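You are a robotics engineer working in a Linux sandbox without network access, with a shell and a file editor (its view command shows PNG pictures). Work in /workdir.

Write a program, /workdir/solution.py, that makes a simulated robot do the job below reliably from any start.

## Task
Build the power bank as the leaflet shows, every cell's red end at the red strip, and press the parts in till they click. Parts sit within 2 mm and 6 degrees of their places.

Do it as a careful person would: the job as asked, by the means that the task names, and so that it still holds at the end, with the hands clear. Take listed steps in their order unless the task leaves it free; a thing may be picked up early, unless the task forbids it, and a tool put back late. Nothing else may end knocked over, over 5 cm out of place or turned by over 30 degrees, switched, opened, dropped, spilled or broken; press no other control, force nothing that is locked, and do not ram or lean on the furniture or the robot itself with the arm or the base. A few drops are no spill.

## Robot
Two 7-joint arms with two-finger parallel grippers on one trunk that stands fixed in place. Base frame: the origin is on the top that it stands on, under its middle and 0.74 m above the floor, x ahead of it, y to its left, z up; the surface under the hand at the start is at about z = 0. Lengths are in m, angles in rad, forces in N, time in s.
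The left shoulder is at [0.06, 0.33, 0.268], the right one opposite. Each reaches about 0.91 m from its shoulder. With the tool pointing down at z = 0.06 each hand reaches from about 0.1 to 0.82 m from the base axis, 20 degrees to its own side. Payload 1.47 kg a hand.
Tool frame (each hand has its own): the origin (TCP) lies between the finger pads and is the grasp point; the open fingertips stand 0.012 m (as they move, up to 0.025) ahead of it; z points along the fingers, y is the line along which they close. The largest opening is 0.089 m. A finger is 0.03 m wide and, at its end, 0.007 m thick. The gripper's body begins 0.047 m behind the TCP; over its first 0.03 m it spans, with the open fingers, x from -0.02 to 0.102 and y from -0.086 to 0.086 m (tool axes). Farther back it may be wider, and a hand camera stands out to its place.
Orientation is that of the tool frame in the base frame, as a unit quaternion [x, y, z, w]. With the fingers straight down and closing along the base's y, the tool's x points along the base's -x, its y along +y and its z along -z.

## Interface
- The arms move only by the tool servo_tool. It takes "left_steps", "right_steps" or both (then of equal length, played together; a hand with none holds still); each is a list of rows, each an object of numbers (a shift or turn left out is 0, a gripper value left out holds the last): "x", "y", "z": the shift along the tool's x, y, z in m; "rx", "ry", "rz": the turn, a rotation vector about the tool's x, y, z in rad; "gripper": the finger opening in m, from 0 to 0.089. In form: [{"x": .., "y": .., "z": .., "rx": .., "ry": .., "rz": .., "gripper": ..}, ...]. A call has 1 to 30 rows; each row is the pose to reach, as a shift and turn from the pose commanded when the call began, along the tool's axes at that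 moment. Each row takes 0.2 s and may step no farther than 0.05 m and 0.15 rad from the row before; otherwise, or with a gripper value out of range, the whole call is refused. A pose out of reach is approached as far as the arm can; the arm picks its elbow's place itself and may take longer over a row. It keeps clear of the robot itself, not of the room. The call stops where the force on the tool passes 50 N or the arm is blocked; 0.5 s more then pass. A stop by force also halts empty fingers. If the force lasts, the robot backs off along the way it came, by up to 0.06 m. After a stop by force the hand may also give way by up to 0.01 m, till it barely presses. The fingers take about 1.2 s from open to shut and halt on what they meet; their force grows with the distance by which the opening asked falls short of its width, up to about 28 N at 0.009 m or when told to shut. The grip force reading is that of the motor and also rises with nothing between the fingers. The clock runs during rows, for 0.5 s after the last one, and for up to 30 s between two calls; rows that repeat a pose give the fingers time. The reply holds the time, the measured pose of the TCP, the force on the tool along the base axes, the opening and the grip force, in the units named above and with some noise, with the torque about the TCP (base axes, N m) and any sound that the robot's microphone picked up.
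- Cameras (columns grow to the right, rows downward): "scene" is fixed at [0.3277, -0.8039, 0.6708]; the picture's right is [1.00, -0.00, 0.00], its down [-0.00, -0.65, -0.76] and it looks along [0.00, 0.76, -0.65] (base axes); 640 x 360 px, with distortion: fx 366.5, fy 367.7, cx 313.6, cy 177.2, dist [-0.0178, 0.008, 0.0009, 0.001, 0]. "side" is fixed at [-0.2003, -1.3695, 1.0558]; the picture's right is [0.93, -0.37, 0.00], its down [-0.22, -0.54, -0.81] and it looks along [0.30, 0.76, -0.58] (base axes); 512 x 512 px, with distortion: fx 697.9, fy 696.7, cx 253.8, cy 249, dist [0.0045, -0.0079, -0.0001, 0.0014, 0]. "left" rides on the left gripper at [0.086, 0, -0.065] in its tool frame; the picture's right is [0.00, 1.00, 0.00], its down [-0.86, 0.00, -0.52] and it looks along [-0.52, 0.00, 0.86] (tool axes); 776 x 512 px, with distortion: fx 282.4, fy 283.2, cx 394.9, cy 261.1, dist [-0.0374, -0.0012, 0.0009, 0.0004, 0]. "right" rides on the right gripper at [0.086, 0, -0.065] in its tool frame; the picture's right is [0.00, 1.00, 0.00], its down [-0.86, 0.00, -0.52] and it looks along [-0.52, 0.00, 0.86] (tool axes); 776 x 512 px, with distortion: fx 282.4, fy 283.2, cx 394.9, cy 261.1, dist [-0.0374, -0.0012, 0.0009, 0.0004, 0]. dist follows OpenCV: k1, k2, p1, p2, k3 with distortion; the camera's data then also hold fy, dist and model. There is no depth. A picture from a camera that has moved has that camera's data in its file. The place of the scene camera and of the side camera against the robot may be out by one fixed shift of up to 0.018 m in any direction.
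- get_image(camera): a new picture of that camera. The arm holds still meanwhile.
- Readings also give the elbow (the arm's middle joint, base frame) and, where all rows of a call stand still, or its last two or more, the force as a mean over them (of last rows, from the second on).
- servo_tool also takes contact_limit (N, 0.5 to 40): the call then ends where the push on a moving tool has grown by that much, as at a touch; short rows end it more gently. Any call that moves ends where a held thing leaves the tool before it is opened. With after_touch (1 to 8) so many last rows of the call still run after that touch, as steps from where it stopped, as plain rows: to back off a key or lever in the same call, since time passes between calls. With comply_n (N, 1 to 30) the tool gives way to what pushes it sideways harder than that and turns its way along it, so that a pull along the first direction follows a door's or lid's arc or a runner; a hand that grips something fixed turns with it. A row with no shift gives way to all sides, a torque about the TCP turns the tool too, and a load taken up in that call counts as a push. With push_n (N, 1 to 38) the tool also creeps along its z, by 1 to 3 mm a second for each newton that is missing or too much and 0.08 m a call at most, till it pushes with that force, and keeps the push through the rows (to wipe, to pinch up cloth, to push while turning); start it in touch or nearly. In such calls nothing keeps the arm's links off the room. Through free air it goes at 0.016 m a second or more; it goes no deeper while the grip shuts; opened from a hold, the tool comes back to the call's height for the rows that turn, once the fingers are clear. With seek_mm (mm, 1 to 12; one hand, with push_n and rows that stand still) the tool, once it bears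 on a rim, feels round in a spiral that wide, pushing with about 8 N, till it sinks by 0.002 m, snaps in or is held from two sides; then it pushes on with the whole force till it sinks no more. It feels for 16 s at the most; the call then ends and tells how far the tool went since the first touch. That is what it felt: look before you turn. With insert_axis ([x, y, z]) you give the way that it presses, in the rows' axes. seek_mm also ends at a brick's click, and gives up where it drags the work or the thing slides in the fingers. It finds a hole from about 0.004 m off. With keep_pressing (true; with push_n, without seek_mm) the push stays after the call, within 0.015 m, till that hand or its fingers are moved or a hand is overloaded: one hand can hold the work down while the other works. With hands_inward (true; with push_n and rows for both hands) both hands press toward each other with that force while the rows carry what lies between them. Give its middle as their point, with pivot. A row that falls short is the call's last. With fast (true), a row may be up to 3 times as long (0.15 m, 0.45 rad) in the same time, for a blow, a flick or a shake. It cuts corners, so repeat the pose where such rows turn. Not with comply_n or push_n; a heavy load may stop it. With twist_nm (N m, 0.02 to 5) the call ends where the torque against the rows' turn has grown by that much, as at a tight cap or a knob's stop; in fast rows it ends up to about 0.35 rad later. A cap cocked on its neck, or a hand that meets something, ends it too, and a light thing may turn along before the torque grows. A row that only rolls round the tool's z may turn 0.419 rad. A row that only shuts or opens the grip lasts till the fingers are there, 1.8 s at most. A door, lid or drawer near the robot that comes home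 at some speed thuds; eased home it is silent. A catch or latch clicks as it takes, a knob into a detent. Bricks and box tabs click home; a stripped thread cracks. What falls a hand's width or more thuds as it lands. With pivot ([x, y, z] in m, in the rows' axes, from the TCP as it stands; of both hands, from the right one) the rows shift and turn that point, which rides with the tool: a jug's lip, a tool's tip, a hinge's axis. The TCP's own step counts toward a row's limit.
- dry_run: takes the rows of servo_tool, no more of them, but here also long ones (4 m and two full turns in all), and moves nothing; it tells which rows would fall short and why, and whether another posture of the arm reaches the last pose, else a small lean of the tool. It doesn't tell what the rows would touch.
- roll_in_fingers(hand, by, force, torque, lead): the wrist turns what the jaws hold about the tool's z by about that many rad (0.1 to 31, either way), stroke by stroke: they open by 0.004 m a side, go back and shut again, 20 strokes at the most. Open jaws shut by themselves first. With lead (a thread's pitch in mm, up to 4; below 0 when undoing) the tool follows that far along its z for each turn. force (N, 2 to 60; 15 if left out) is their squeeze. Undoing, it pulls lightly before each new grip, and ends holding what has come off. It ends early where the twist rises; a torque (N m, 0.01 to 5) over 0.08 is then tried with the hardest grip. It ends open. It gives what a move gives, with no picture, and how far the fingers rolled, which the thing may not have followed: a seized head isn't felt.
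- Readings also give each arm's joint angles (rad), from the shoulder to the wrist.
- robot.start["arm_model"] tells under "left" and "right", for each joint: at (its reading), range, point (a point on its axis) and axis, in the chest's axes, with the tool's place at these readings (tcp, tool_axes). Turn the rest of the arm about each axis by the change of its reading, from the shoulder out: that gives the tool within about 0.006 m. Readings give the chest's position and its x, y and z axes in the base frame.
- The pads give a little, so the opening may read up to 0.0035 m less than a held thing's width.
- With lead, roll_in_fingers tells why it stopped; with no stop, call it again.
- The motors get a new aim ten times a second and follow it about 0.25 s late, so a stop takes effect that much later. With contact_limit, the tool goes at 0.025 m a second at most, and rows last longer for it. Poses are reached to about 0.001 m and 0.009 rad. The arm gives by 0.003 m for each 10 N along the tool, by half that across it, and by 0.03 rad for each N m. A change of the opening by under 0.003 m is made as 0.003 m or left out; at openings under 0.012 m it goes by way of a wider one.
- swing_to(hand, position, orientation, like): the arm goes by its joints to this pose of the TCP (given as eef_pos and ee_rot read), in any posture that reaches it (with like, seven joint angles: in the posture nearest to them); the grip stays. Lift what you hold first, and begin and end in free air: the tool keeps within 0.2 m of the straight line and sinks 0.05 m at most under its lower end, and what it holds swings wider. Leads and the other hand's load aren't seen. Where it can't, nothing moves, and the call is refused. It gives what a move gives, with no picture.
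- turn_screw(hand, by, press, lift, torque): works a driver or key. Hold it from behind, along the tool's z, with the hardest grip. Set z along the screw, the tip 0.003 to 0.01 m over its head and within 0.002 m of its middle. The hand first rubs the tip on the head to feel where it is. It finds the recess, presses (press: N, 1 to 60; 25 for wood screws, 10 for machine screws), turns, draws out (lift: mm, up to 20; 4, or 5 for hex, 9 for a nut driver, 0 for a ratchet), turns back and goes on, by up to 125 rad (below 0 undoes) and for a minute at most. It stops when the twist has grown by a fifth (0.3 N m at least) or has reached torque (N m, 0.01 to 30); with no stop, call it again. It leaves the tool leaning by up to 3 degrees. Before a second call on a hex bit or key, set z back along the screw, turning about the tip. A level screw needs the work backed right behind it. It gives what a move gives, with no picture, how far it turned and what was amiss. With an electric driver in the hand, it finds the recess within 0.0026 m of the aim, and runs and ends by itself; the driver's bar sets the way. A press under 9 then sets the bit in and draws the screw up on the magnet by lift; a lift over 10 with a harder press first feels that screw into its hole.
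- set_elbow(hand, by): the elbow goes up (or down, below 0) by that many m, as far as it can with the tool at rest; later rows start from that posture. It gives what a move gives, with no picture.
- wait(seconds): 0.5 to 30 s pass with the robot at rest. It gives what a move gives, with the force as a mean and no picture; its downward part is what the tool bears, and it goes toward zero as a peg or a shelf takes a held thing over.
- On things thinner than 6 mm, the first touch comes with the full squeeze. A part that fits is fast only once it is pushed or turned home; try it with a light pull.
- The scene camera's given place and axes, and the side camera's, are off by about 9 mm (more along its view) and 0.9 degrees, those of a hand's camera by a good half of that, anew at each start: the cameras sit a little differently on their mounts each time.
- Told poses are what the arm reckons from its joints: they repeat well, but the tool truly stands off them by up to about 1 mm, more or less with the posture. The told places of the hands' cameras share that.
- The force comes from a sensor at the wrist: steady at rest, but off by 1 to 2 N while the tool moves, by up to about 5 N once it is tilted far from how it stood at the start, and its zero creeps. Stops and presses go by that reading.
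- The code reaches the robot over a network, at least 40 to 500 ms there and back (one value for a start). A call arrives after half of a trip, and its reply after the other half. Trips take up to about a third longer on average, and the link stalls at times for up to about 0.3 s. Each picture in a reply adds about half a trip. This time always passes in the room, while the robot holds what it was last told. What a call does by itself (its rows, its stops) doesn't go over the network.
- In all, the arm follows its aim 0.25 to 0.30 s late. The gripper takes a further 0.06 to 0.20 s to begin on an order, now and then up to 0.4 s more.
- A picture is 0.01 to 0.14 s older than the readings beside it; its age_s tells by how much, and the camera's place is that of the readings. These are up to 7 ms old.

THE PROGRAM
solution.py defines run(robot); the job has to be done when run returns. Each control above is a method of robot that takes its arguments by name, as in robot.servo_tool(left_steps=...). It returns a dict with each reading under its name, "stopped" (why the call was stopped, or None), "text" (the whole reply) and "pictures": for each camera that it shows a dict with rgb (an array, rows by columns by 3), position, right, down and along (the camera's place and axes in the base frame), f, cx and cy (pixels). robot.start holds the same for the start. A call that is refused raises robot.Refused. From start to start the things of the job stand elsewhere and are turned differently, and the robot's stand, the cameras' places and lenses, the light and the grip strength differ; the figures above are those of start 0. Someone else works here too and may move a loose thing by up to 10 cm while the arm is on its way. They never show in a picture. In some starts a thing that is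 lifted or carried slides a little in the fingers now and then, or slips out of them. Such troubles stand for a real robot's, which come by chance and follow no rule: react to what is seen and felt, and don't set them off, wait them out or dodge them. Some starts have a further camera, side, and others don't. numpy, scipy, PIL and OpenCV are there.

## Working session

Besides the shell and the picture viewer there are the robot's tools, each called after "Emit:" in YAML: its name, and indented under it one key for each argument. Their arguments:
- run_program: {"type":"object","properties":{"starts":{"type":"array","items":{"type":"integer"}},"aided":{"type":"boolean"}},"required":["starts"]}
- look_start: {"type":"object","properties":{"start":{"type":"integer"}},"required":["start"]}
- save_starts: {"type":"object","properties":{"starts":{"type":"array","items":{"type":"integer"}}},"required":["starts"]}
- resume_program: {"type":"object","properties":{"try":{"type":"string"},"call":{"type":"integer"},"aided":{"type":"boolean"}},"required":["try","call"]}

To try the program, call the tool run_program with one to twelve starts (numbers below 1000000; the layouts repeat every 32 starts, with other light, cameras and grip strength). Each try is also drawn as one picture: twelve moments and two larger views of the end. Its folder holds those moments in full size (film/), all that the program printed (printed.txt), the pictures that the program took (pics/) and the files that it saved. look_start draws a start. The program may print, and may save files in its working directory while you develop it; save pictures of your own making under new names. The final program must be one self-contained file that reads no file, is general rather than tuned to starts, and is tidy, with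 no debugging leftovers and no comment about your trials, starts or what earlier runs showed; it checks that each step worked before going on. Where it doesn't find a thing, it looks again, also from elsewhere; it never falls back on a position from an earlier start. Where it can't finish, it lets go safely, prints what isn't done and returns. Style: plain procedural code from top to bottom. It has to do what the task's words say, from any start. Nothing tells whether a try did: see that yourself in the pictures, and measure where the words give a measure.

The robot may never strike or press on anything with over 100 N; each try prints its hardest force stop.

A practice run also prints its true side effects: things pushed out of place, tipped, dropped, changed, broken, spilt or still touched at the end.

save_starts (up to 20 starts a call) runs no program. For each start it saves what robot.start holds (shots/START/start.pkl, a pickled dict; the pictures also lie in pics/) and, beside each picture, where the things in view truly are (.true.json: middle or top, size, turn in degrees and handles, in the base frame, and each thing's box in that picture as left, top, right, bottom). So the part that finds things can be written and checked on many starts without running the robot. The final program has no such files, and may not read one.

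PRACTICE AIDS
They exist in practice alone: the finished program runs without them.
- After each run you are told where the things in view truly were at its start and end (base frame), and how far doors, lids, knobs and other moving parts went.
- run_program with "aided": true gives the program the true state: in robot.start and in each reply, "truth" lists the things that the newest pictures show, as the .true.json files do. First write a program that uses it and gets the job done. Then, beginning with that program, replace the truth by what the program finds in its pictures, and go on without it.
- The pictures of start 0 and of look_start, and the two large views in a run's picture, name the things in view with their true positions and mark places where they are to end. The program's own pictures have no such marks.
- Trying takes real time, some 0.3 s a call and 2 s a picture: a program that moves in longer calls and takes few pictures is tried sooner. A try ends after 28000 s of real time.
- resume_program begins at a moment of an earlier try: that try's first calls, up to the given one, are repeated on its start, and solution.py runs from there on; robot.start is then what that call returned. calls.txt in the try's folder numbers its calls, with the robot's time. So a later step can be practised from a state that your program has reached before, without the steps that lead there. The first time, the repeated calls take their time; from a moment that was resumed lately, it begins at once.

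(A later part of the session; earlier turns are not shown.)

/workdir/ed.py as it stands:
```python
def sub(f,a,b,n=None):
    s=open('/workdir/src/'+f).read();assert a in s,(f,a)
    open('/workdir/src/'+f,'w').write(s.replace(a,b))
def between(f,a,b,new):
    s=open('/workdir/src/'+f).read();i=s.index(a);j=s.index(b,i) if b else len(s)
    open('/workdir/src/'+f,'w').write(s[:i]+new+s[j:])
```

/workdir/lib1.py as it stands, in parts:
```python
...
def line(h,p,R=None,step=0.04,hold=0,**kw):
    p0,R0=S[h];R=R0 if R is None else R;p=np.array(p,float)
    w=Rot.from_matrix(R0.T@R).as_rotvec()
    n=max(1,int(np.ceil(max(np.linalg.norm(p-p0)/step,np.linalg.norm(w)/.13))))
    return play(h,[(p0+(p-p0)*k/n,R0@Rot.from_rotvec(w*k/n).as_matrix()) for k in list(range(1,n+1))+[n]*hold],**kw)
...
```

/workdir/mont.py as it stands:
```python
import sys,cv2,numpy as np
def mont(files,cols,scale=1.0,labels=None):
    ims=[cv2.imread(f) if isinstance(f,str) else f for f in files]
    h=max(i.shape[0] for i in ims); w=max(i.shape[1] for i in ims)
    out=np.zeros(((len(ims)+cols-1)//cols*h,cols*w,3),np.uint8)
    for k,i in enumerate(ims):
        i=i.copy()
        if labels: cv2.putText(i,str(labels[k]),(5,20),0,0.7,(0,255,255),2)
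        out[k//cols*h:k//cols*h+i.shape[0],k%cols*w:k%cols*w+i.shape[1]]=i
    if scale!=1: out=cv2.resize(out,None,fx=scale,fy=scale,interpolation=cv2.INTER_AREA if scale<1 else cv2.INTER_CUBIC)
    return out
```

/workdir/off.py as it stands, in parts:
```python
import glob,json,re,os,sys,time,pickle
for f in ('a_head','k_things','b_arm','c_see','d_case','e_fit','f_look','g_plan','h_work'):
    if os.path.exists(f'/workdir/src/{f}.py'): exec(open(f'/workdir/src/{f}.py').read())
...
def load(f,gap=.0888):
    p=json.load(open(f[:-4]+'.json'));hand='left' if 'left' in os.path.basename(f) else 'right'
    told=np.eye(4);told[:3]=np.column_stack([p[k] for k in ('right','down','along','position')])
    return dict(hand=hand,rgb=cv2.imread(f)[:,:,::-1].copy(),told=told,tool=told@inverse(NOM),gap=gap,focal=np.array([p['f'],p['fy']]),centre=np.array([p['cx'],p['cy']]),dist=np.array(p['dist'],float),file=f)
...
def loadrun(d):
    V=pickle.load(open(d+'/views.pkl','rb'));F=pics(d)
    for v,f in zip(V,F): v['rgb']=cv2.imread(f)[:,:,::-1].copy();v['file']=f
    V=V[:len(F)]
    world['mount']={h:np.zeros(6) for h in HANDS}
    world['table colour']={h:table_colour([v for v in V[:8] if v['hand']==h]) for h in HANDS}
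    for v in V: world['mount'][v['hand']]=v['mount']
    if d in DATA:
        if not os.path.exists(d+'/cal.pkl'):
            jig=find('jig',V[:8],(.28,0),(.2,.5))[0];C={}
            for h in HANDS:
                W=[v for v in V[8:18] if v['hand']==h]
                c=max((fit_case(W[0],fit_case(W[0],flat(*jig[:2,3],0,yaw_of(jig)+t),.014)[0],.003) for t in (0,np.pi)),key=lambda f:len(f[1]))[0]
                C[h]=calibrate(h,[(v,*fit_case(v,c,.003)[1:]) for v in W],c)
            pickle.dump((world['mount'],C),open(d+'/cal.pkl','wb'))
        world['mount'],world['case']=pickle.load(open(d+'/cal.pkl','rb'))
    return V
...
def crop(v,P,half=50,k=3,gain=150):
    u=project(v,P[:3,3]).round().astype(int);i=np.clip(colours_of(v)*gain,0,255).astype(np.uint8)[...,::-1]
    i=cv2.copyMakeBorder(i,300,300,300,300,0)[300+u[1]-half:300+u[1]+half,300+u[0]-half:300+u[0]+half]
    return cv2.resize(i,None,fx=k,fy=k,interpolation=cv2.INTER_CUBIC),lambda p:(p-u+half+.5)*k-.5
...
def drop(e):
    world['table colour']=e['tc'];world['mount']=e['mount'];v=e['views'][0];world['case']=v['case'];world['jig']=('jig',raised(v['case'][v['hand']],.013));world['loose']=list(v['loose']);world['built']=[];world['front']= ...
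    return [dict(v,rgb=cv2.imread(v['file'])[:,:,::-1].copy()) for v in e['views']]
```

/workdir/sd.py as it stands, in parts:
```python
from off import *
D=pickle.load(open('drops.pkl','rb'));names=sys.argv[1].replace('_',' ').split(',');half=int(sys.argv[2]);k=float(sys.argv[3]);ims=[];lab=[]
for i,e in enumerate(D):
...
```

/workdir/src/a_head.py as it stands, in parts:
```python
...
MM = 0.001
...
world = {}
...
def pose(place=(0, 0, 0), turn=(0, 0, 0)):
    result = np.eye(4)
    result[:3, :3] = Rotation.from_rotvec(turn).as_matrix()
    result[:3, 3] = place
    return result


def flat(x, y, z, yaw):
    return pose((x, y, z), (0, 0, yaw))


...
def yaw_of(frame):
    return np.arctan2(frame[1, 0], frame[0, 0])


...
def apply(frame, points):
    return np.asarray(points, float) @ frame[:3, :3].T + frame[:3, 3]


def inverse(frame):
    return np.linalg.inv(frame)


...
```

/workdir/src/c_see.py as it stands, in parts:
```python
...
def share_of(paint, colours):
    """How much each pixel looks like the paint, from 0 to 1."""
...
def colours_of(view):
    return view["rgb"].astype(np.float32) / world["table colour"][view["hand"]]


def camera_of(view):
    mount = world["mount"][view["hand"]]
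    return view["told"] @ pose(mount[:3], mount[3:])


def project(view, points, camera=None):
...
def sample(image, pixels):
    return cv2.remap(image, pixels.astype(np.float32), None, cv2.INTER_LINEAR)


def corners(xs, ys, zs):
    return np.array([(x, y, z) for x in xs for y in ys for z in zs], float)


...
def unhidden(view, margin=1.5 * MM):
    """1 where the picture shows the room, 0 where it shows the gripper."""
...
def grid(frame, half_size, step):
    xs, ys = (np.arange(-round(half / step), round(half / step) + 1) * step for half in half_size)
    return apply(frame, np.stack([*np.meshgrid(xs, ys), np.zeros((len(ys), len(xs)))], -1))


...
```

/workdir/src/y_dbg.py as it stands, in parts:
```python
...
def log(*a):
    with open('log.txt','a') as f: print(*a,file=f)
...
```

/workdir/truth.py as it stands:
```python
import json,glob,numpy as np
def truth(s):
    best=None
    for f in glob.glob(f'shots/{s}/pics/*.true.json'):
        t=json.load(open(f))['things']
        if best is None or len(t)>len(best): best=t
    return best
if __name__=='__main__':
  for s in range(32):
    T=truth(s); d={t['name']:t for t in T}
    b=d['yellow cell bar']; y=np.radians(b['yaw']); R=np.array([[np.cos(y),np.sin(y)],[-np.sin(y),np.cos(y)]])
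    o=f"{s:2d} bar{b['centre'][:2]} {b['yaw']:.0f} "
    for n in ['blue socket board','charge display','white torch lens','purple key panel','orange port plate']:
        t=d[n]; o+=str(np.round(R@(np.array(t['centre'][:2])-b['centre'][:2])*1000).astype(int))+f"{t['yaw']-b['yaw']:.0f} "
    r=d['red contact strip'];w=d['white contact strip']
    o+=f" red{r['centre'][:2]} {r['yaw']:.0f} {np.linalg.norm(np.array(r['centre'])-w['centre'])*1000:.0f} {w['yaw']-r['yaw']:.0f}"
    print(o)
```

View /workdir/v/m1.png

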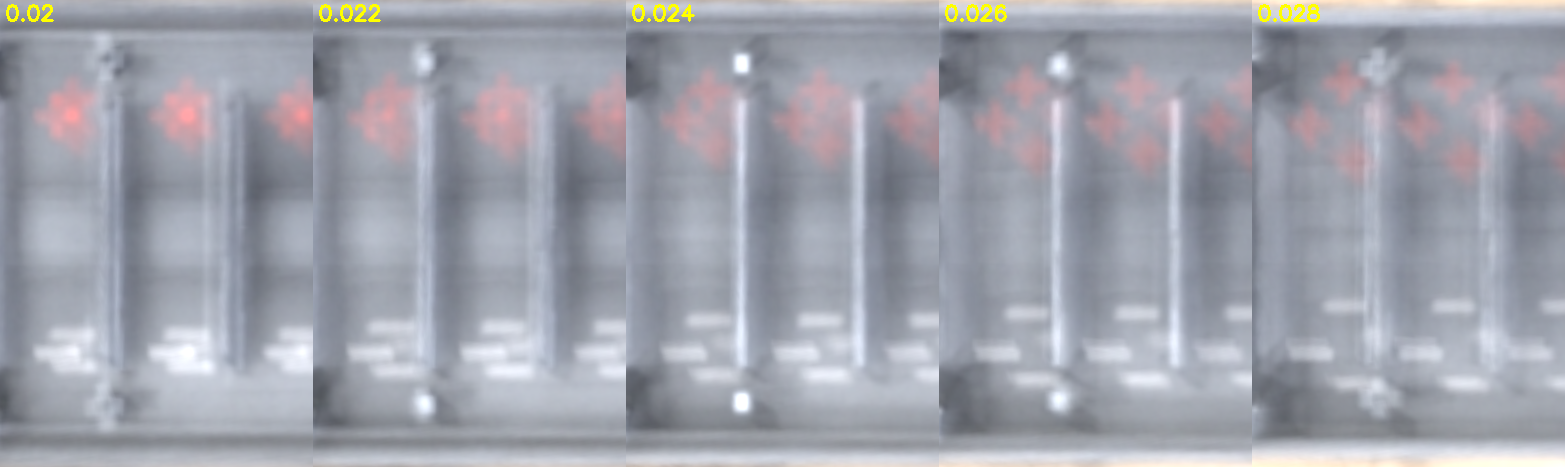

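```bash
cd /workdir; export OMP_NUM_THREADS=1; cp -r src src_v1; cat > src/e_loc.py <<'E'
# ---------------------------------------------------------------- parts that lie any way up

# Each part as painted boxes (paint, half size, centre) in mm. The first gives its outline, later ones lie on top,
# and the last one has the paint that gives the part away.
BODIES = {
    "cover": [("orange", (110, 42, 7.75), (0, 0, -7.75)), ("", (45, 16, 0.1), (0, 0, 0)), ("not orange", (8, 13, 0.1), (83.5, 0, 0)),
              ("orange", (8, 13, 0.1), (-83.5, 0, 0))],
    "bar": [("yellow", (88, 9, 1.5), (0, 0, -1.5))],
    "cell": [("green", (8.8, 32.5, 7), (0, 0, 0)), ("red", (8.8, 4, 7), (0, 28.5, 0)), ("green", (8.8, 24, 7), (0, -4, 0))],
    "red strip": [("red", (85, 2, 8.5), (0, 0, -8.5))],
    "white strip": [("white", (85, 2, 8.5), (0, 0, -8.5))],
    "plate": [("orange", (1.5, 29, 9.5), (0, 0, -9.5)), ("not orange", (1.5, 5.5, 2.4), (0, 13, -12.3)),
              ("not orange", (1.5, 5.5, 2.4), (0, -13, -12.3)), ("orange", (1.5, 29, 3), (0, 0, -3))],
    "key": [("purple", (10, 2, 9.5), (0, 0, -9.5))],
    "lens": [("white", (10, 2, 9.5), (0, 0, -9.5)), ("", (5.5, 2, 5.5), (0, 0, -9.5)), ("yellow", (1.4, 2, 1.4), (0, 0, -9.5))],
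    "board": [("navy", (14, 25, 0.8), (0, 0, -7.7)), ("", (6, 19, 2), (-7, 0, -5)), ("grey", (6.4, 6.5, 3.5), (7.6, 12.9, -3.5)),
              ("grey", (6.4, 6.5, 3.5), (7.6, -12.9, -3.5)), ("navy", (14, 2, 0.8), (0, 23, -7.7))],
    "display": [("grey", (9, 14, 4), (0, 0, -4)), ("dark", (7.5, 10.5, 0.1), (0, 1.2, 0)), ("green", (9, 2, 4), (0, -12, -4))],
}
FACES = [(axis, side) for axis in range(3) for side in (-1, 1)]


def spread(half, most):
    count = int(np.clip(half / 2.5, 1, most))
    return ((np.arange(count) + 0.5) / count * 2 - 1) * half


def painted_points(name):
    """Points on the part's faces: their places, normals and paints."""
    boxes, found = BODIES[name], []
    for number, (paint, half, centre) in enumerate(boxes):
        for axis, side in FACES if paint else ():
            offsets = [[side * size] if k == axis else spread(size, 5) for k, size in enumerate(half)]
            for point in corners(*offsets) + centre:
                inside = lambda others, slack: any((np.abs(point - middle) < np.add(size, slack)).all() for _, size, middle in others)
                if not (inside(boxes[number + 1:], 0.05) or inside(boxes[:1], -0.15)):
                    found.append((point * MM, np.eye(3)[axis] * side, paint))
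    return map(np.array, zip(*found))


def outline_points(name):
    """Points on the part's edges, and the normals of the two faces that meet there."""
    _, half, centre = BODIES[name][0]
    found = []
    for first, second in itertools.combinations(FACES, 2):
        if first[0] != second[0]:
            normals = [np.eye(3)[axis] * side for axis, side in (first, second)]
            along = 3 - first[0] - second[0]
            found += [((centre + sum(normals) * half + np.eye(3)[along] * offset) * MM, *normals) for offset in spread(half[along], 9)]
    return map(np.array, zip(*found))


def likeness_of(name, views):
    """Gives a function that rates poses of the part by the paints on its faces and the contrast across its outline."""
    points, normals, paints = painted_points(name)
    rim, first, second = outline_points(name)
    kinds = list(dict.fromkeys(paints))
    shift = (first + second) * np.minimum(BODIES[name][0][1], 1.0) * MM
    layers = []
    for view in views:
        colours = cv2.GaussianBlur(colours_of(view), (0, 0), 0.8)
        shares = [np.abs(kind.startswith("not ") - share_of(kind.replace("not ", ""), colours)).astype(np.float32) for kind in kinds]
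        layers.append((np.log(colours + 0.1), unhidden(view, 0.003), shares))

    def likeness(places):
        sums, weights = np.zeros((2, len(places), len(kinds) + 2))
        for view, (logs, clear, shares) in zip(views, layers):
            eye = ((camera_of(view)[:3, 3] - places[:, :3, 3])[:, None] @ places[:, :3, :3])[:, 0]
            turns = places[:, :3, :3]
            if name == "cell":
                spins = Rotation.from_rotvec(np.arctan2(eye[:, :1], eye[:, 2:]) * (0, 1, 0)).as_matrix()
                turns, eye = turns @ spins, (eye[:, None] @ spins)[:, 0]
            seen = lambda local: project(view, local @ turns.transpose(0, 2, 1) + places[:, None, :3, 3]).astype(np.float32)
            eye /= np.linalg.norm(eye, axis=1, keepdims=True)
            for k, kind in enumerate(kinds):
                pixels = seen(points[paints == kind])
                weight = np.maximum(eye @ normals[paints == kind].T - 0.15, 0) * sample(clear, pixels)
                sums[:, k] += (weight * sample(shares[k], pixels)).sum(1)
                weights[:, k] += weight.sum(1)
            inner, outer = seen(rim - shift), seen(rim + shift)
            weight = ((eye @ first.T) * (eye @ second.T) < 0) * sample(clear, outer)
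            step = np.sqrt(((sample(logs, inner) - sample(logs, outer)) ** 2).sum(-1))
            sums[:, -2] += (weight * step / (step + 0.2)).sum(1)
            sums[:, -1] += (weight * (sample(shares[0], inner) - sample(shares[0], outer))).sum(1)
            weights[:, -2:] += weight.sum(1, keepdims=True)
        weights[:, -2:] = np.maximum(weights[:, -2:], 0.8 * len(rim))
        means = (sums + 0.15) / (weights + 0.5)
        return 0.4 * means[:, :-2].mean(1) + 0.45 * means[:, -2] + 0.15 * means[:, -1]

    return likeness


def intrusion(name, places, things):
    """The share of the part that these poses put into the table or into one of the things."""
    _, half, centre = BODIES[name][0]
    inner = np.maximum(np.subtract(half, 2.5), 0)
    core = (corners(*[np.linspace(-size, size, 1 + int(size > 0) + 3 * int(size > 20)) for size in inner]) + centre) * MM
    core = core @ places[:, :3, :3].transpose(0, 2, 1) + places[:, None, :3, 3]
    within = core[..., 2] < 0
    for other, place in things:
        _, half, centre = BODIES[other][0]
        within |= (np.abs(apply(inverse(place), core) / MM - centre) < np.add(half, 1)).all(-1)
    return within.mean(1)


def first_guesses(name, views, near, half, count, random):
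    """Poses that put the part's telltale paint where the views show such paint next to an edge."""
    points, _, paints = painted_points(name)
    telltale = BODIES[name][-1][0]
    spots = np.concatenate([grid(flat(*near[:2, 3], height * MM, 0), (half, half), 2.5 * MM) for height in range(3, 46, 6)])
    evidence, total = 0, 0.5
    for view in views:
        colours = cv2.GaussianBlur(colours_of(view), (0, 0), 0.8)
        step = cv2.morphologyEx(np.log(colours + 0.1), cv2.MORPH_GRADIENT, np.ones((5, 5))).max(-1)
        pixels, clear = project(view, spots), unhidden(view, 0.003)
        evidence += sample((share_of(telltale, colours) * step / (step + 0.15) * clear).astype(np.float32), pixels)
        total += sample(clear, pixels)
    spots, odds = spots.reshape(-1, 3), (evidence / total).ravel().astype(float) ** 6 + 1e-12
    odds *= spots[:, 0] < world["front"] + 0.12
    for other, place in known_things():
        _, size, centre = BODIES[other][0]
        odds[(np.abs(apply(inverse(place), spots) / MM - centre) < np.add(size, 5)).all(-1)] *= 1e-3
    odds /= 1 + (np.linalg.norm(spots[:, :2] - near[:2, 3], axis=1) / 0.06) ** 2
    size = np.array(BODIES[name][0][1])
    rests = np.array([(0, 0, 0), (np.pi, 0, 0), (np.pi / 2, 0, 0), (-np.pi / 2, 0, 0), (0, np.pi / 2, 0), (0, -np.pi / 2, 0)])
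    likely = size[[2, 2, 1, 1, 0, 0]] ** -1.0 * (size[[2, 2, 1, 1, 0, 0]] < 15) * [2, 1, 1, 1, 1, 1]
    yaws = yaw_of(near) + random.normal(size=(count, 1)) * random.choice([0.25, 2], (count, 1))
    turns = (Rotation.from_rotvec(random.normal(size=(count, 3)) * 0.1) * Rotation.from_rotvec(yaws * (0, 0, 1))
             * Rotation.from_rotvec(random.choice(rests, count, p=likely / likely.sum())))
    places = np.tile(np.eye(4), (count, 1, 1))
    places[:, :3, :3] = turns.as_matrix()
    places[:, :3, 3] = random.choice(spots, count, p=odds / odds.sum()) - turns.apply(random.choice(points[paints == telltale], count))
    return places


def locate(name, views, near, half):
    """Searches round a pose for a part that may lie any way up; gives its best pose and how good that is."""
    random = np.random.default_rng(len(views))
    likeness, (_, size, centre) = likeness_of(name, views), BODIES[name][0]
    things = [thing for thing in known_things() if np.linalg.norm(thing[1][:2, 3] - near[:2, 3]) < 1.5 * half + 0.2]
    rate = lambda places: np.concatenate([likeness(some) - 0.6 * intrusion(name, some, things)
                                          for some in np.array_split(places, len(places) // 300 + 1)])
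    levers = np.sqrt(np.sum(np.square(size)) - np.square(size))
    places = first_guesses(name, views, near, half, 6000, random)
    scores = rate(places)
    for keep, brood, rounds, step in ((600, 2, 4, 3), (150, 4, 8, 2.5), (30, 12, 12, 1.5), (6, 50, 12, 0.7)):
        best = np.argsort(-scores)[:keep]
        places, scores = places[best], scores[best]
        for _ in range(rounds):
            change = random.standard_t(3, (keep * brood, 6)) * step * (random.random((keep * brood, 6)) < 0.5)
            change[:, :3] *= np.maximum(np.divide(size, 25), 1)
            turns = Rotation.from_rotvec(change[:, 3:] / levers)
            moves = np.tile(np.eye(4), (keep * brood, 1, 1))
            moves[:, :3, :3], moves[:, :3, 3] = turns.as_matrix(), (change[:, :3] + centre - turns.apply(centre)) * MM
            tried = np.repeat(places, brood, 0) @ moves
            rated = rate(tried).reshape(keep, brood)
            better = rated.max(1) > scores
            places[better] = tried.reshape(keep, brood, 4, 4)[np.arange(keep), rated.argmax(1)][better]
            scores = np.maximum(scores, rated.max(1))
    return places[scores.argmax()], scores.max()


def known_things():
    return world["loose"] + [(name, world["jig"][1] @ pose((0, 0, -world["jig"][1][2, 3])) @ seat) for name, seat in world["built"]]


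E
sed -i "s/'e_fit','f_look'/'e_fit','e_loc','f_look'/" off.py
cat > tl.py <<'E'
from off import *
D=pickle.load(open('drops.pkl','rb'));names=sys.argv[1].replace('_',' ').split(',');ims=[];lab=[]
def box(im,f,v,name,P):
    _,h,c=BODIES[name][0];C=corners(*[(-s,s) for s in h]);px=f(project(v,apply(P,(C+c)*MM)))
    for i in range(8):
        for j in range(i):
            if (C[i]!=C[j]).sum()==1: cv2.line(im,tuple((px[i]*16).astype(int)),tuple((px[j]*16).astype(int)),(0,255,255) if C[i][2]>0<C[j][2] else (255,0,255),1,cv2.LINE_AA,4)
for i,e in enumerate(D):
    if e['name'] not in names and str(i) not in names: continue
    name=e['name'];V=drop(e);pl=pickle.load(open(e['run']+'/views.pkl','rb'));pl=[v for v in pl if v['call']==V[0]['call']][0]['plan']
    near=flat(*e['at'],yaw_of(world['jig'][1]));t=time.time();P,s=locate(name,V,near,.15)
    c=apply(P,np.array(BODIES[name][0][2])*MM);err=(c-e['c'])*1000
    ax=P[:3,1] if name=='cell' else P[:3,0]
    print(i,name,'s%.2f'%s,'err',err,'yaw %.0f tilt %.0f'%(np.degrees(yaw_of(P)),np.degrees(np.arccos(P[2,2]))),e['info'],'%.0fs'%(time.time()-t),'BAD' if np.linalg.norm(err)>3 else '',flush=True)
    if len(sys.argv)>2:
        hs=max(BODIES[name][0][1]);half=int(hs*1.7+20)
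        for v in (V[1],V[3]):
            im,f=crop(v,pose(c),half,128/half,170);im=np.ascontiguousarray(im);box(im,f,v,name,P);ims.append(cv2.resize(im,(256,256)));lab.append('%d %.2f'%(i,s))
if ims: cv2.imwrite('v/m1.png',mont(ims,6,1,lab))
E
(python3 tl.py red_strip,white_strip,board,display,plate > /tmp/a.txt 2>&1 &  python3 tl.py lens,key,cell,bar,cover > /tmp/b.txt 2>&1; wait); sort -k2,2 -s /tmp/a.txt /tmp/b.txt
```

```text
8 bar s0.91 err [-0.   1.4  0.3] yaw -94 tilt 177 (-94.0, 3) 1s 
19 bar s0.88 err [1.1 0.4 0.7] yaw -114 tilt 12 (-114.0, 12) 1s 
30 bar s0.90 err [1.1 0.8 0.8] yaw -90 tilt 2 (-90.0, 0) 1s 
41 bar s0.91 err [ 0.4  1.1 -0.8] yaw -82 tilt 135 (-82.0, 133) 2s 
52 bar s0.92 err [ 0.7  0.3 -0. ] yaw -89 tilt 3 (-89.0, 3) 1s 
63 bar s0.90 err [ 0.1 -0.   0.8] yaw -103 tilt 12 (-103.0, 9) 1s 
2 board s0.60 err [-0.8  1.2 -1.4] yaw -90 tilt 24 (-90.0, 25) 2s 
12 board s0.63 err [ 1.5  1.4 -2.9] yaw -127 tilt 19 (-127.0, 13) 2s BAD
23 board s0.67 err [ 0.1 -0.6 -2.5] yaw -113 tilt 5 (-113.0, 0) 2s 
34 board s0.67 err [-0.3  0.1 -1.9] yaw -81 tilt 18 (-81.0, 19) 2s 
45 board s0.70 err [ 0.1 -0.4 -3.1] yaw -104 tilt 4 (-103.0, 0) 2s BAD
56 board s0.67 err [-0.5 -0.8 -2.4] yaw -91 tilt 15 (-91.0, 8) 2s 
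6 cell s0.79 err [-0.5 -2.3  0.6] yaw 15 tilt 15 (-148.0, 126) 2s 
7 cell s0.80 err [-0.  -2.4 -0.2] yaw 5 tilt 36 (-148.0, 127) 2s 
17 cell s0.78 err [ 0.4  1.1 -0.2] yaw -103 tilt 23 (-86.0, 40) 2s 
18 cell s0.76 err [1.3 1.2 1. ] yaw 100 tilt 170 (101.0, 124) 1s 
28 cell s0.78 err [-1.   0.9  2.2] yaw -88 tilt 32 (-90.0, 11) 2s 
29 cell s0.82 err [-1.4  0.3  1.5] yaw -89 tilt 35 (-90.0, 11) 2s 
39 cell s0.76 err [-0.1 -0.2 -0.2] yaw -97 tilt 159 (83.0, 12) 2s 
40 cell s0.79 err [-0.3  0.5  0.7] yaw 134 tilt 111 (-98.0, 39) 2s 
50 cell s0.75 err [92.9  5.8 -0.5] yaw -66 tilt 177 (-90.0, 0) 2s BAD
51 cell s0.79 err [-0.2 -0.9  0.5] yaw -130 tilt 64 (-108.0, 36) 2s 
61 cell s0.76 err [-77.3 -84.3   0. ] yaw -37 tilt 150 (82.0, 28) 2s BAD
62 cell s0.75 err [18.1 32.   0.5] yaw -78 tilt 71 (82.0, 6) 2s BAD
9 cover s0.59 err [-56.7 -27.6 -83. ] yaw 180 tilt 7 None 3s BAD
20 cover s0.75 err [   4.2   -0.9 -106.1] yaw -97 tilt 10 None 3s BAD
31 cover s0.69 err [ -2.5   3.3 -67.7] yaw -92 tilt 8 None 3s BAD
42 cover s0.66 err [ 14.1 -24.1 -89.8] yaw -94 tilt 7 None 3s BAD
53 cover s0.58 err [  8.8 -49.1 -93.1] yaw -107 tilt 22 None 3s BAD
64 cover s0.60 err [  1.8  -0.  -65.9] yaw -94 tilt 161 None 3s BAD
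3 display s0.75 err [0.4 0.3 1.5] yaw 76 tilt 173 (76.0, 180) 1s 
13 display s0.70 err [ 1.7 -0.3  1.3] yaw -4 tilt 165 (-5.0, 180) 1s 
24 display s0.70 err [-0.8 -0.8  1.1] yaw -117 tilt 20 (-117.0, 0) 1s 
35 display s0.73 err [0.6 1.5 0.3] yaw -44 tilt 80 (-50.0, 82) 1s 
46 display s0.74 err [ 0.3 -0.8 -0.1] yaw -89 tilt 22 (-93.0, 8) 1s 
57 display s0.81 err [ 0.4 -0.1  1.3] yaw 75 tilt 22 (79.0, 12) 1s 
5 key s0.70 err [-0.6  1.1  0.8] yaw 24 tilt 179 (23.0, 90) 1s 
16 key s0.83 err [1.6 0.3 1.3] yaw -59 tilt 92 (-60.0, 90) 1s 
27 key s0.78 err [-0.6  0.5  1.2] yaw 180 tilt 87 (-47.0, 90) 1s 
38 key s0.82 err [1.4 0.7 1. ] yaw -93 tilt 178 (-94.0, 0) 1s 
49 key s0.85 err [ 0.8 -0.3  0.5] yaw -85 tilt 93 (-86.0, 90) 1s 
60 key s0.83 err [ 0.7 -0.1  1.7] yaw -122 tilt 73 (-124.0, 90) 1s 
4 lens s0.71 err [-0.3  0.8  2. ] yaw 86 tilt 176 (-96.0, 0) 1s 
15 lens s0.72 err [1.1 0.7 1.3] yaw -92 tilt 81 (-92.0, 90) 1s 
26 lens s0.70 err [-0.9 -0.1  1.3] yaw -63 tilt 77 (-61.0, 90) 1s 
37 lens s0.45 err [  33.8 -187.4    9.3] yaw -80 tilt 146 (6.0, 90) 1s BAD
48 lens s0.91 err [ 0.9 -0.3  1.6] yaw -132 tilt 74 (-133.0, 102) 1s 
59 lens s0.54 err [ -7.3 -19.    4. ] yaw -102 tilt 95 (-35.0, 0) 1s BAD
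14 plate s0.90 err [ 1.2 -0.1 -0.2] yaw -146 tilt 87 (142.0, 94) 1s 
25 plate s0.87 err [ 0.  -0.4 -0.9] yaw -95 tilt 83 (145.0, 90) 1s 
36 plate s0.81 err [ 1.   0.8 -1.1] yaw -91 tilt 1 (-91.0, 0) 2s 
47 plate s0.88 err [ 0.5  0.4 -0.4] yaw -102 tilt 86 (-14.0, 90) 1s 
58 plate s0.86 err [ 0.7 -0.4  0.1] yaw -79 tilt 85 (1.0, 90) 2s 
0 red strip s0.72 err [-0.3 -1.2  0.4] yaw -85 tilt 176 (-85.0, 0) 1s 
10 red strip s0.73 err [ 1.7  1.  -0.8] yaw -92 tilt 90 (-92.0, 90) 2s 
21 red strip s0.72 err [ 0.5 -0.  -1.8] yaw 87 tilt 101 (-93.0, 90) 1s 
32 red strip s0.73 err [ 0.6 -0.3  1.9] yaw -91 tilt 176 (-90.0, 3) 1s 
43 red strip s0.86 err [ 0.1 -0.2  0.8] yaw -85 tilt 93 (-85.0, 90) 2s 
54 red strip s0.74 err [ 0.4  0.3 -1.1] yaw -70 tilt 95 (-71.0, 90) 2s 
1 white strip s0.90 err [-0.9  2.7 -0.1] yaw -94 tilt 102 (-94.0, 90) 1s 
11 white strip s0.77 err [-2.4  0.4 -0.1] yaw -91 tilt 166 (-90.0, 20) 2s 
22 white strip s0.73 err [-0.4  0.3  0.7] yaw -67 tilt 107 (-68.0, 92) 2s 
33 white strip s0.65 err [166.8 -78.8   0.9] yaw -89 tilt 114 (-88.0, 15) 2s BAD
44 white strip s0.71 err [ 1.1 -0.5  1.1] yaw -90 tilt 176 (-90.0, 2) 2s 
55 white strip s0.70 err [ 80.7 -77.1 -20.2] yaw -90 tilt 147 (-90.0, 2) 2s BAD
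```

```bash
cd /workdir; export OMP_NUM_THREADS=1; python3 tl.py 33,55,37,59,9,20,31,42,53,64,50,62 v >/dev/null
```

```text
Traceback (most recent call last):
  File "/workdir/tl.py", line 18, in <module>
    im,f=crop(v,pose(c),half,128/half,170);im=np.ascontiguousarray(im);box(im,f,v,name,P);ims.append(cv2.resize(im,(256,256)));lab.append('%d %.2f'%(i,s))
         ~~~~^^^^^^^^^^^^^^^^^^^^^^^^^^^^^
  File "/workdir/off.py", line 45, in crop
    return cv2.resize(i,None,fx=k,fy=k,interpolation=cv2.INTER_CUBIC),lambda p:(p-u+half+.5)*k-.5
           ~~~~~~~~~~^^^^^^^^^^^^^^^^^^^^^^^^^^^^^^^^^^^^^^^^^^^^^^^^
cv2.error: OpenCV(4.12.0) /io/opencv/modules/imgproc/src/resize.cpp:4208: error: (-215:Assertion failed) !ssize.empty() in function 'resize'
```

View /workdir/v/m1.png

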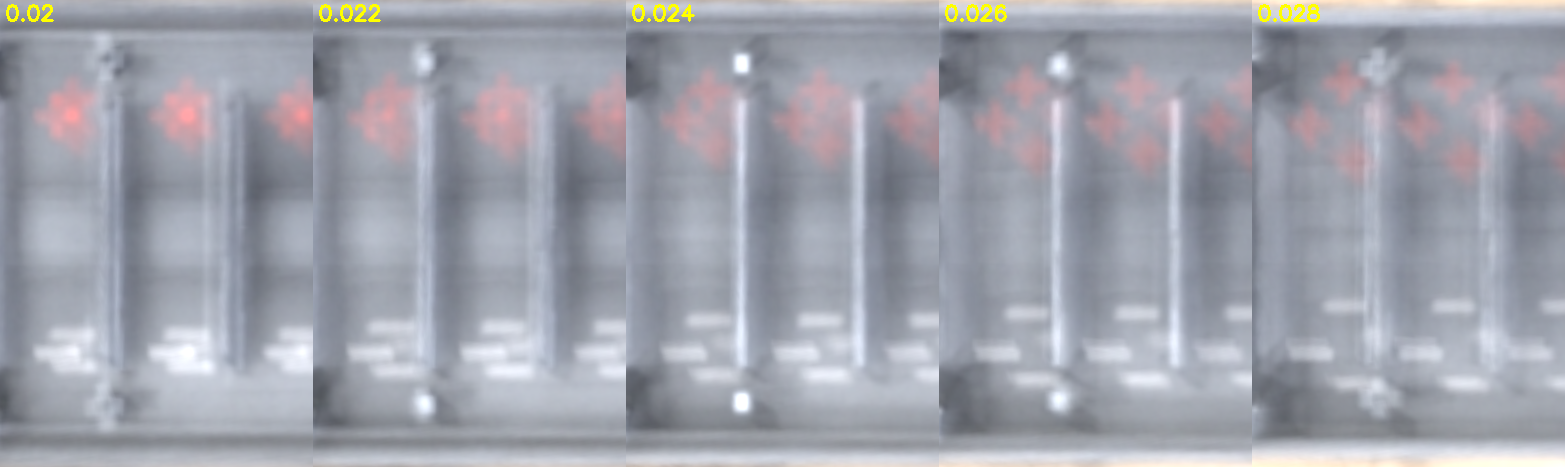

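```bash
cd /workdir; export OMP_NUM_THREADS=1; sed -i 's/i=cv2.copyMakeBorder(i,300,300,300,300,0)\[300+u\[1\]-half:300+u\[1\]+half,300+u\[0\]-half:300+u\[0\]+half\]/i=cv2.copyMakeBorder(i,700,700,700,700,0)[700+u[1]-half:700+u[1]+half,700+u[0]-half:700+u[0]+half]/' off.py; python3 tl.py 33,55,37,59,9,20,31,42,53,64,50,62 v >/dev/null && echo ok
```

```text
ok
```

View /workdir/v/m1.png

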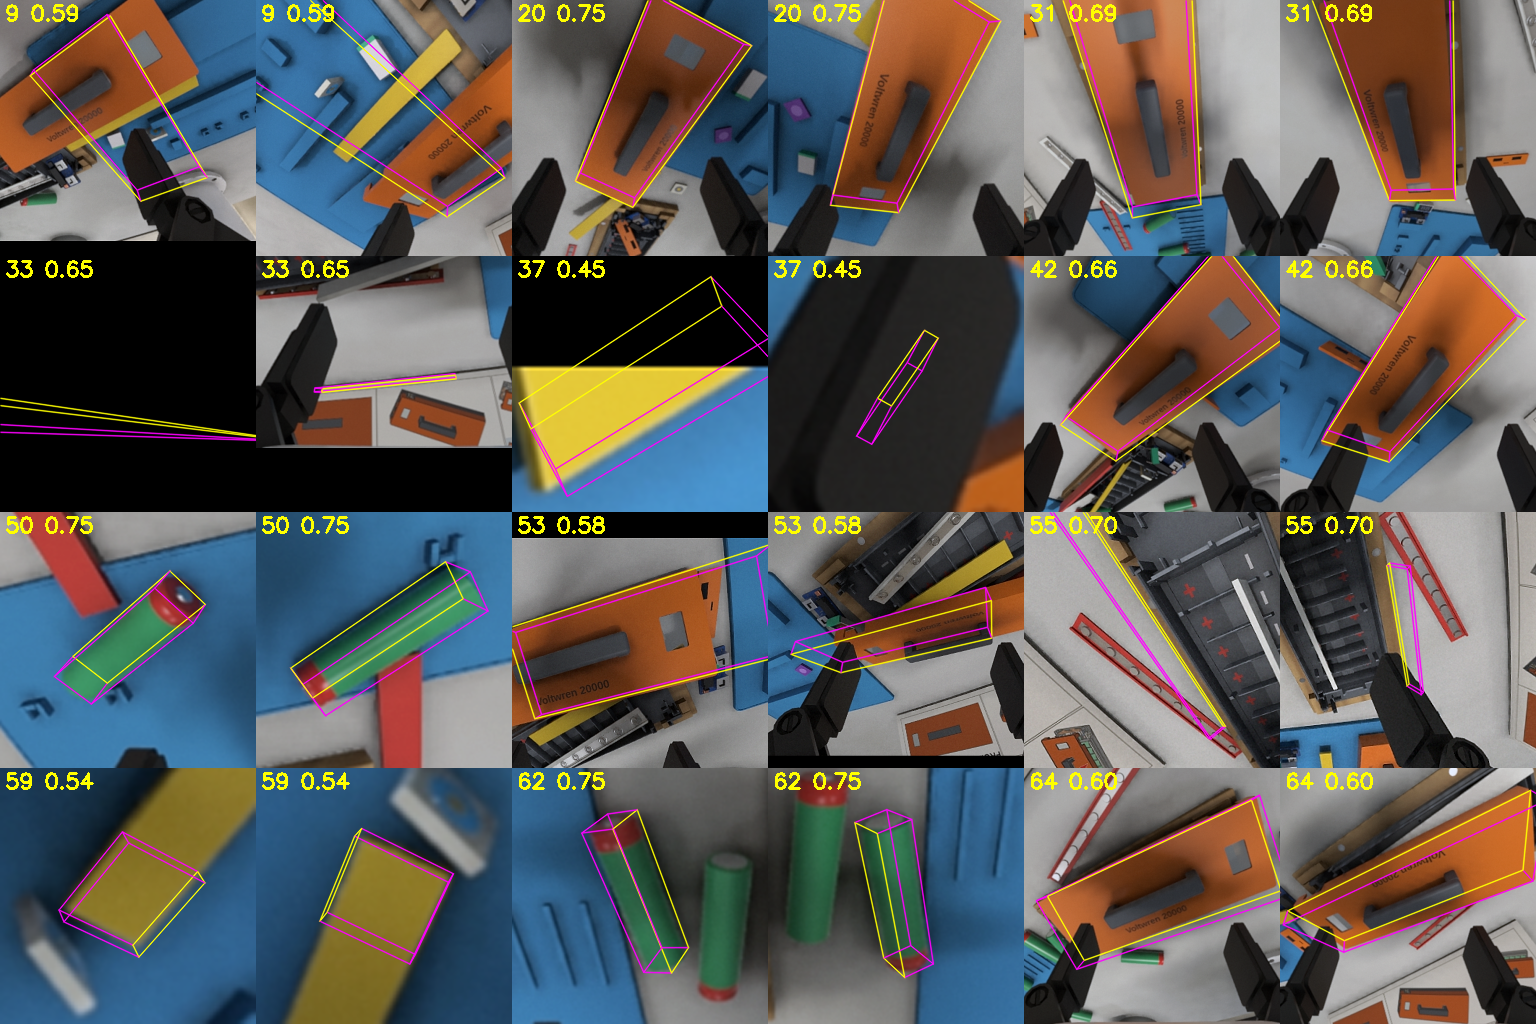

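```bash
cd /workdir; export OMP_NUM_THREADS=1; python3 - <<'E'
from ed import *
f='e_loc.py'
sub(f,'''    "cover": [("orange", (110, 42, 7.75), (0, 0, -7.75)), ("", (45, 16, 0.1), (0, 0, 0)), ("not orange", (8, 13, 0.1), (83.5, 0, 0)),
              ("orange", (8, 13, 0.1), (-83.5, 0, 0))],''','''    "cover": [("orange", (110, 42, 7.75), (0, 0, -7.75)), ("", (45, 16, 0), (0, 0, 0)), ("dark", (36, 7, 0), (0, 0, 21.5)),
              ("not orange", (8, 13, 0), (83.5, 0, 0)), ("orange", (8, 13, 0), (-83.5, 0, 0))],''')
sub(f,'("dark", (7.5, 10.5, 0.1), (0, 1.2, 0))','("dark", (7.5, 10.5, 0), (0, 1.2, 0))')
sub(f,"for axis, side in FACES if paint else ():","for axis, side in () if not paint else FACES if half[2] else FACES[-1:]:")
sub(f,'("navy", (14, 2, 0.8), (0, 23, -7.7))','("navy", (14, 2, 0), (0, 23, -6.9))')
between(f,'def likeness_of','def intrusion','''def likeness_of(name, views, width):
    """Gives a function that rates poses of the part by the paints on its faces and the contrast across its outline.

    With a width of 1 mm for that outline any clear contrast counts alike; with less, the strongest counts most.
    """
    points, normals, paints = painted_points(name)
    rim, first, second = outline_points(name)
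    kinds, shift = list(dict.fromkeys(paints)), (first + second) * width * MM
    layers = []
    for view in views:
        colours = cv2.GaussianBlur(colours_of(view), (0, 0), 0.8 * width)
        shares = [np.abs(kind.startswith("not ") - share_of(kind.replace("not ", ""), colours)).astype(np.float32) for kind in kinds]
        layers.append((np.log(colours + 0.1), unhidden(view, 0.003), shares))

    def likeness(places):
        sums, weights = np.zeros((2, len(places), len(kinds) + 2))
        for view, (logs, clear, shares) in zip(views, layers):
            eye = ((camera_of(view)[:3, 3] - places[:, :3, 3])[:, None] @ places[:, :3, :3])[:, 0]
            turns = places[:, :3, :3]
            if name == "cell":
                spins = Rotation.from_rotvec(np.arctan2(eye[:, :1], eye[:, 2:]) * (0, 1, 0)).as_matrix()
                turns, eye = turns @ spins, (eye[:, None] @ spins)[:, 0]
            seen = lambda local: project(view, local @ turns.transpose(0, 2, 1) + places[:, None, :3, 3])
            for k, kind in enumerate(kinds):
                pixels = seen(points[paints == kind])
                facing = eye @ normals[paints == kind].T / np.linalg.norm(eye, axis=1, keepdims=True)
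                weight = np.maximum(facing - 0.15, 0) * sample(clear, pixels)
                sums[:, k] += (weight * sample(shares[k], pixels)).sum(1)
                weights[:, k] += weight.sum(1)
            inner, outer = seen(rim - shift), seen(rim + shift)
            weight = ((eye @ first.T - (rim * first).sum(1)) * (eye @ second.T - (rim * second).sum(1)) < 0) * sample(clear, outer)
            step = ((sample(logs, inner) - sample(logs, outer)) ** 2).sum(-1)
            sums[:, -2] += (weight * (step / (step + 0.02) if width == 1 else np.tanh(np.sqrt(step) / 0.6))).sum(1)
            sums[:, -1] += (weight * (sample(shares[0], inner) - sample(shares[0], outer))).sum(1)
            weights[:, -2:] += weight.sum(1, keepdims=True)
        weights[:, -2:] = np.maximum(weights[:, -2:], 0.8 * len(rim))
        means = (sums + 0.15) / (weights + 0.5)
        return 0.25 * means[:, :-2].mean(1) + 0.1 * means[:, 0] + 0.45 * means[:, -2] + 0.2 * means[:, -1]

    return likeness


''')
sub(f,"    within = core[..., 2] < 0\n","    within = (core[..., 2] < 0) | (core[..., 0] > world[\"front\"] + 0.115)\n")
between(f,'def first_guesses','def known_things','''def first_guesses(name, views, near, half, paint, count, random):
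    """Poses that put this paint of the part where the views show such paint next to an edge."""
    points, _, paints = painted_points(name)
    spots = np.concatenate([grid(flat(*near[:2, 3], height * MM, 0), (half, half), 2.5 * MM) for height in range(3, 46, 6)])
    evidence, total = 0, 0.5
    for view in views:
        colours = cv2.GaussianBlur(colours_of(view), (0, 0), 0.8)
        step = cv2.morphologyEx(np.log(colours + 0.1), cv2.MORPH_GRADIENT, np.ones((5, 5))).max(-1)
        pixels, clear = project(view, spots), unhidden(view, 0.003)
        evidence += sample((share_of(paint, colours) * step / (step + 0.15) * clear).astype(np.float32), pixels)
        total += sample(clear, pixels)
    spots, odds = spots.reshape(-1, 3), (evidence / total).ravel().astype(float) ** 6 + 1e-12
    odds *= spots[:, 0] < world["front"] + 0.11
    for other, place in known_things():
        _, size, centre = BODIES[other][0]
        odds[(np.abs(apply(inverse(place), spots) / MM - centre) < np.add(size, 5)).all(-1)] *= 1e-3
    odds /= 1 + (np.linalg.norm(spots[:, :2] - near[:2, 3], axis=1) / 0.06) ** 2
    upward = np.array(BODIES[name][0][1])[[2, 2, 1, 1, 0, 0]]
    rests = np.array([(0, 0, 0), (2, 0, 0), (1, 0, 0), (-1, 0, 0), (0, 1, 0), (0, -1, 0)]) * np.pi / 2
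    likely = (upward < 15) / upward * [2, 1, 1, 1, 1, 1]
    yaws = yaw_of(near) + random.normal(size=(count, 1)) * random.choice([0.25, 2], (count, 1))
    turns = (Rotation.from_rotvec(random.normal(size=(count, 3)) * 0.1) * Rotation.from_rotvec(yaws * (0, 0, 1))
             * Rotation.from_rotvec(random.choice(rests, count, p=likely / likely.sum())))
    return many_poses(random.choice(spots, count, p=odds / odds.sum()) - turns.apply(random.choice(points[paints == paint], count)), turns)


def many_poses(places, turns):
    poses = np.tile(np.eye(4), (len(places), 1, 1))
    poses[:, :3, :3], poses[:, :3, 3] = turns.as_matrix(), places
    return poses


def improve(name, places, likeness, stages, random):
    """Lets the best poses try random changes, stage by stage fewer poses and smaller changes."""
    _, size, centre = BODIES[name][0]
    levers = np.sqrt(np.sum(np.square(size)) - np.square(size))
    things = known_things()
    askew = lambda some: np.minimum(np.arccos(np.abs(some[:, 2, :3]).max(1).clip(0, 1)), 0.3) * (name != "cell")
    rate = lambda poses: np.concatenate([likeness(some) - 0.6 * intrusion(name, some, things) - 0.08 * askew(some)
                                         for some in np.array_split(poses, len(poses) // 300 + 1)])
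    scores = rate(places)
    for keep, brood, rounds, step in stages:
        best = np.argsort(-scores)[:keep]
        places, scores = places[best], scores[best]
        for _ in range(rounds):
            change = random.standard_t(3, (keep * brood, 6)) * step * (random.random((keep * brood, 6)) < 0.5)
            turns = Rotation.from_rotvec(change[:, 3:] / levers)
            shifts = change[:, :3] * np.maximum(np.divide(size, 25), 1) + centre - turns.apply(centre)
            tried = np.repeat(places, brood, 0) @ many_poses(shifts * MM, turns)
            rated = rate(tried).reshape(keep, brood)
            better = rated.max(1) > scores
            places[better] = tried.reshape(keep, brood, 4, 4)[np.arange(keep), rated.argmax(1)][better]
            scores = np.maximum(scores, rated.max(1))
    return places[scores.argmax()], scores.max()


def locate(name, views, near, half):
    """Searches round a pose for a part that may lie any way up; gives its best pose and how good that is."""
    random = np.random.default_rng(len(views))
    likeness, stages = likeness_of(name, views, 1), ((800, 2, 5, 3), (200, 4, 10, 2.5), (40, 12, 12, 1.5), (6, 50, 10, 0.7))
    place, score = max((improve(name, first_guesses(name, views, near, half, box[0], 8000, random), likeness, stages, random)
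                        for box in (BODIES[name][0], BODIES[name][-1])), key=lambda found: found[1])
    place, _ = improve(name, np.array([place] * 8), likeness_of(name, views, 0.6), ((8, 40, 12, 0.7), (2, 100, 10, 0.3)), random)
    return place, score


''')
E
cat > tla.sh <<'E'
export OMP_NUM_THREADS=1
(python3 tl.py red_strip,white_strip,board,display,plate > /tmp/a.txt 2>&1 &  python3 tl.py lens,key,cell,bar,cover > /tmp/b.txt 2>&1; wait); sort -k2,2 -s /tmp/a.txt /tmp/b.txt | sed 's/err //; s/yaw //; s/tilt //; s/\.0,/,/; s/  */ /g'
E
bash tla.sh
```

```text
8 bar s0.97 [0.1 1.4 0.2] -94 3 (-94, 3) 4s 
19 bar s0.95 [1.2 0.6 0.3] -114 12 (-114, 12) 4s 
30 bar s0.97 [1. 0.7 0.7] -90 0 (-90, 0) 4s 
41 bar s0.96 [ 0.5 1. -0.7] -82 135 (-82, 133) 4s 
52 bar s0.98 [ 0.7 0. -0.4] -89 3 (-89, 3) 3s 
63 bar s0.96 [ 0. -0. 0.6] -103 10 (-103, 9) 4s 
2 board s0.61 [-1. 1.4 -3.3] -89 24 (-90, 25) 5s BAD
12 board s0.66 [ 1.5 1.5 -3.1] -127 16 (-127, 13) 5s BAD
23 board s0.71 [ 0.2 -0.5 -3.9] -113 1 (-113, 0) 5s BAD
34 board s0.70 [-0.3 -0. -2.9] -81 18 (-81, 19) 5s 
45 board s0.75 [ 0.2 -0.5 -4.7] -103 0 (-103, 0) 5s BAD
56 board s0.71 [-0.6 -1.2 -3.7] -91 3 (-91, 8) 5s BAD
6 cell s0.89 [-0.4 -2. -0.4] 23 31 (-148, 126) 5s 
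7 cell s0.89 [-0. -2. -1.] 6 36 (-148, 127) 5s 
17 cell s0.85 [-0.6 1. -0.7] 68 144 (-86, 40) 5s 
18 cell s0.86 [1.4 1.6 0.3] -72 89 (101, 124) 5s 
28 cell s0.86 [0.7 0.5 1.2] -90 15 (-90, 11) 5s 
29 cell s0.88 [-0.6 0.1 0.4] -91 38 (-90, 11) 5s 
39 cell s0.84 [-0.2 -0.4 -0.4] 75 79 (83, 12) 5s 
40 cell s0.87 [-1.1 0.4 -0.4] -87 21 (-98, 39) 5s 
50 cell s0.83 [93.8 6.5 -1.5] -68 145 (-90, 0) 5s BAD
51 cell s0.85 [ 0.2 -0.3 0.1] -93 24 (-108, 36) 4s 
61 cell s0.84 [-77.1 -84. -0.5] -34 122 (82, 28) 4s BAD
62 cell s0.84 [18.2 31.7 0.3] -78 74 (82, 6) 4s BAD
9 cover s0.93 [ 8.7 4.5 -96.7] -90 20 None 9s BAD
20 cover s0.95 [ 4.1 -0.6 -106.2] -97 11 None 8s BAD
31 cover s0.90 [ -3.8 2.9 -74.7] -91 5 None 8s BAD
42 cover s0.92 [ 13.8 -24.8 -94.3] -94 12 None 8s BAD
53 cover s0.89 [ 24.5 7.2 -91.4] -106 23 None 8s BAD
64 cover s0.93 [ 0.6 0.7 -75.6] -94 8 None 8s BAD
3 display s0.86 [0.3 0.4 1.2] 77 177 (76, 180) 4s 
13 display s0.77 [ 1.5 -0.4 1.1] -3 173 (-5, 180) 4s 
24 display s0.70 [-1.2 -0.6 0.4] -119 28 (-117, 0) 4s 
35 display s0.77 [ 0.2 1. -0.2] -49 82 (-50, 82) 4s 
46 display s0.75 [ 0.8 -0.1 0.4] -93 5 (-93, 8) 4s 
57 display s0.85 [0.5 0. 1. ] 77 17 (79, 12) 4s 
5 key s0.77 [-0.7 1.1 0.8] -155 180 (23, 90) 3s 
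16 key s0.92 [1.7 0.3 0.9] -60 90 (-60, 90) 3s 
27 key s0.85 [-0.6 0.7 0.6] 152 89 (-47, 90) 3s 
38 key s0.91 [ 1.5 0.5 -0.1] -93 177 (-94, 0) 3s 
49 key s0.94 [ 0.6 -0.4 -0.1] -85 90 (-86, 90) 3s 
60 key s0.88 [-0. -0.1 1.2] -124 90 (-124, 90) 3s 
4 lens s0.77 [-0.3 0.9 1. ] -95 2 (-96, 0) 3s 
15 lens s0.78 [1.1 0.7 1.6] -91 84 (-92, 90) 3s 
26 lens s0.74 [-1.2 0.4 1.4] -61 76 (-61, 90) 3s 
37 lens s0.65 [-177.7 -36.9 6.2] -26 59 (6, 90) 3s BAD
48 lens s0.95 [ 0.7 -0.3 1.4] 48 75 (-133, 102) 3s 
59 lens s0.72 [ 0.2 -0.3 0.4] -34 179 (-35, 0) 3s 
14 plate s0.95 [ 1.5 -0.1 0.5] -157 88 (142, 94) 4s 
25 plate s0.96 [-0.2 -0.6 -1.1] -107 89 (145, 90) 4s 
36 plate s0.88 [ 1.1 0.7 -0.5] -91 1 (-91, 0) 4s 
47 plate s0.97 [ 0.3 0.2 -0.4] -106 90 (-14, 90) 4s 
58 plate s0.93 [ 0.7 -0.1 -0.2] -59 90 (1, 90) 4s 
0 red strip s0.79 [-0.4 -0.9 0.1] -85 178 (-85, 0) 4s 
10 red strip s0.83 [ 1.7 1.4 -0.6] -92 89 (-92, 90) 5s 
21 red strip s0.80 [ 0.7 0.1 -2. ] -92 90 (-93, 90) 4s 
32 red strip s0.80 [ 0.4 -0. 1.4] -91 176 (-90, 3) 4s 
43 red strip s0.96 [ 0.1 -0.5 0.3] -85 91 (-85, 90) 5s 
54 red strip s0.84 [ 0.4 0.4 -1.4] -71 94 (-71, 90) 4s 
1 white strip s0.94 [-0.7 0.7 0.4] 85 93 (-94, 90) 4s 
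11 white strip s0.84 [-2.3 0.5 -0.3] -90 168 (-90, 20) 4s 
22 white strip s0.77 [-0.3 0.1 -0.4] -68 90 (-68, 92) 5s 
33 white strip s0.76 [0.2 1.3 0.7] -88 164 (-88, 15) 5s 
44 white strip s0.77 [0.9 0.2 0.8] -90 177 (-90, 2) 5s 
55 white strip s0.81 [-1. 0.5 1.6] -90 177 (-90, 2) 4s 
```

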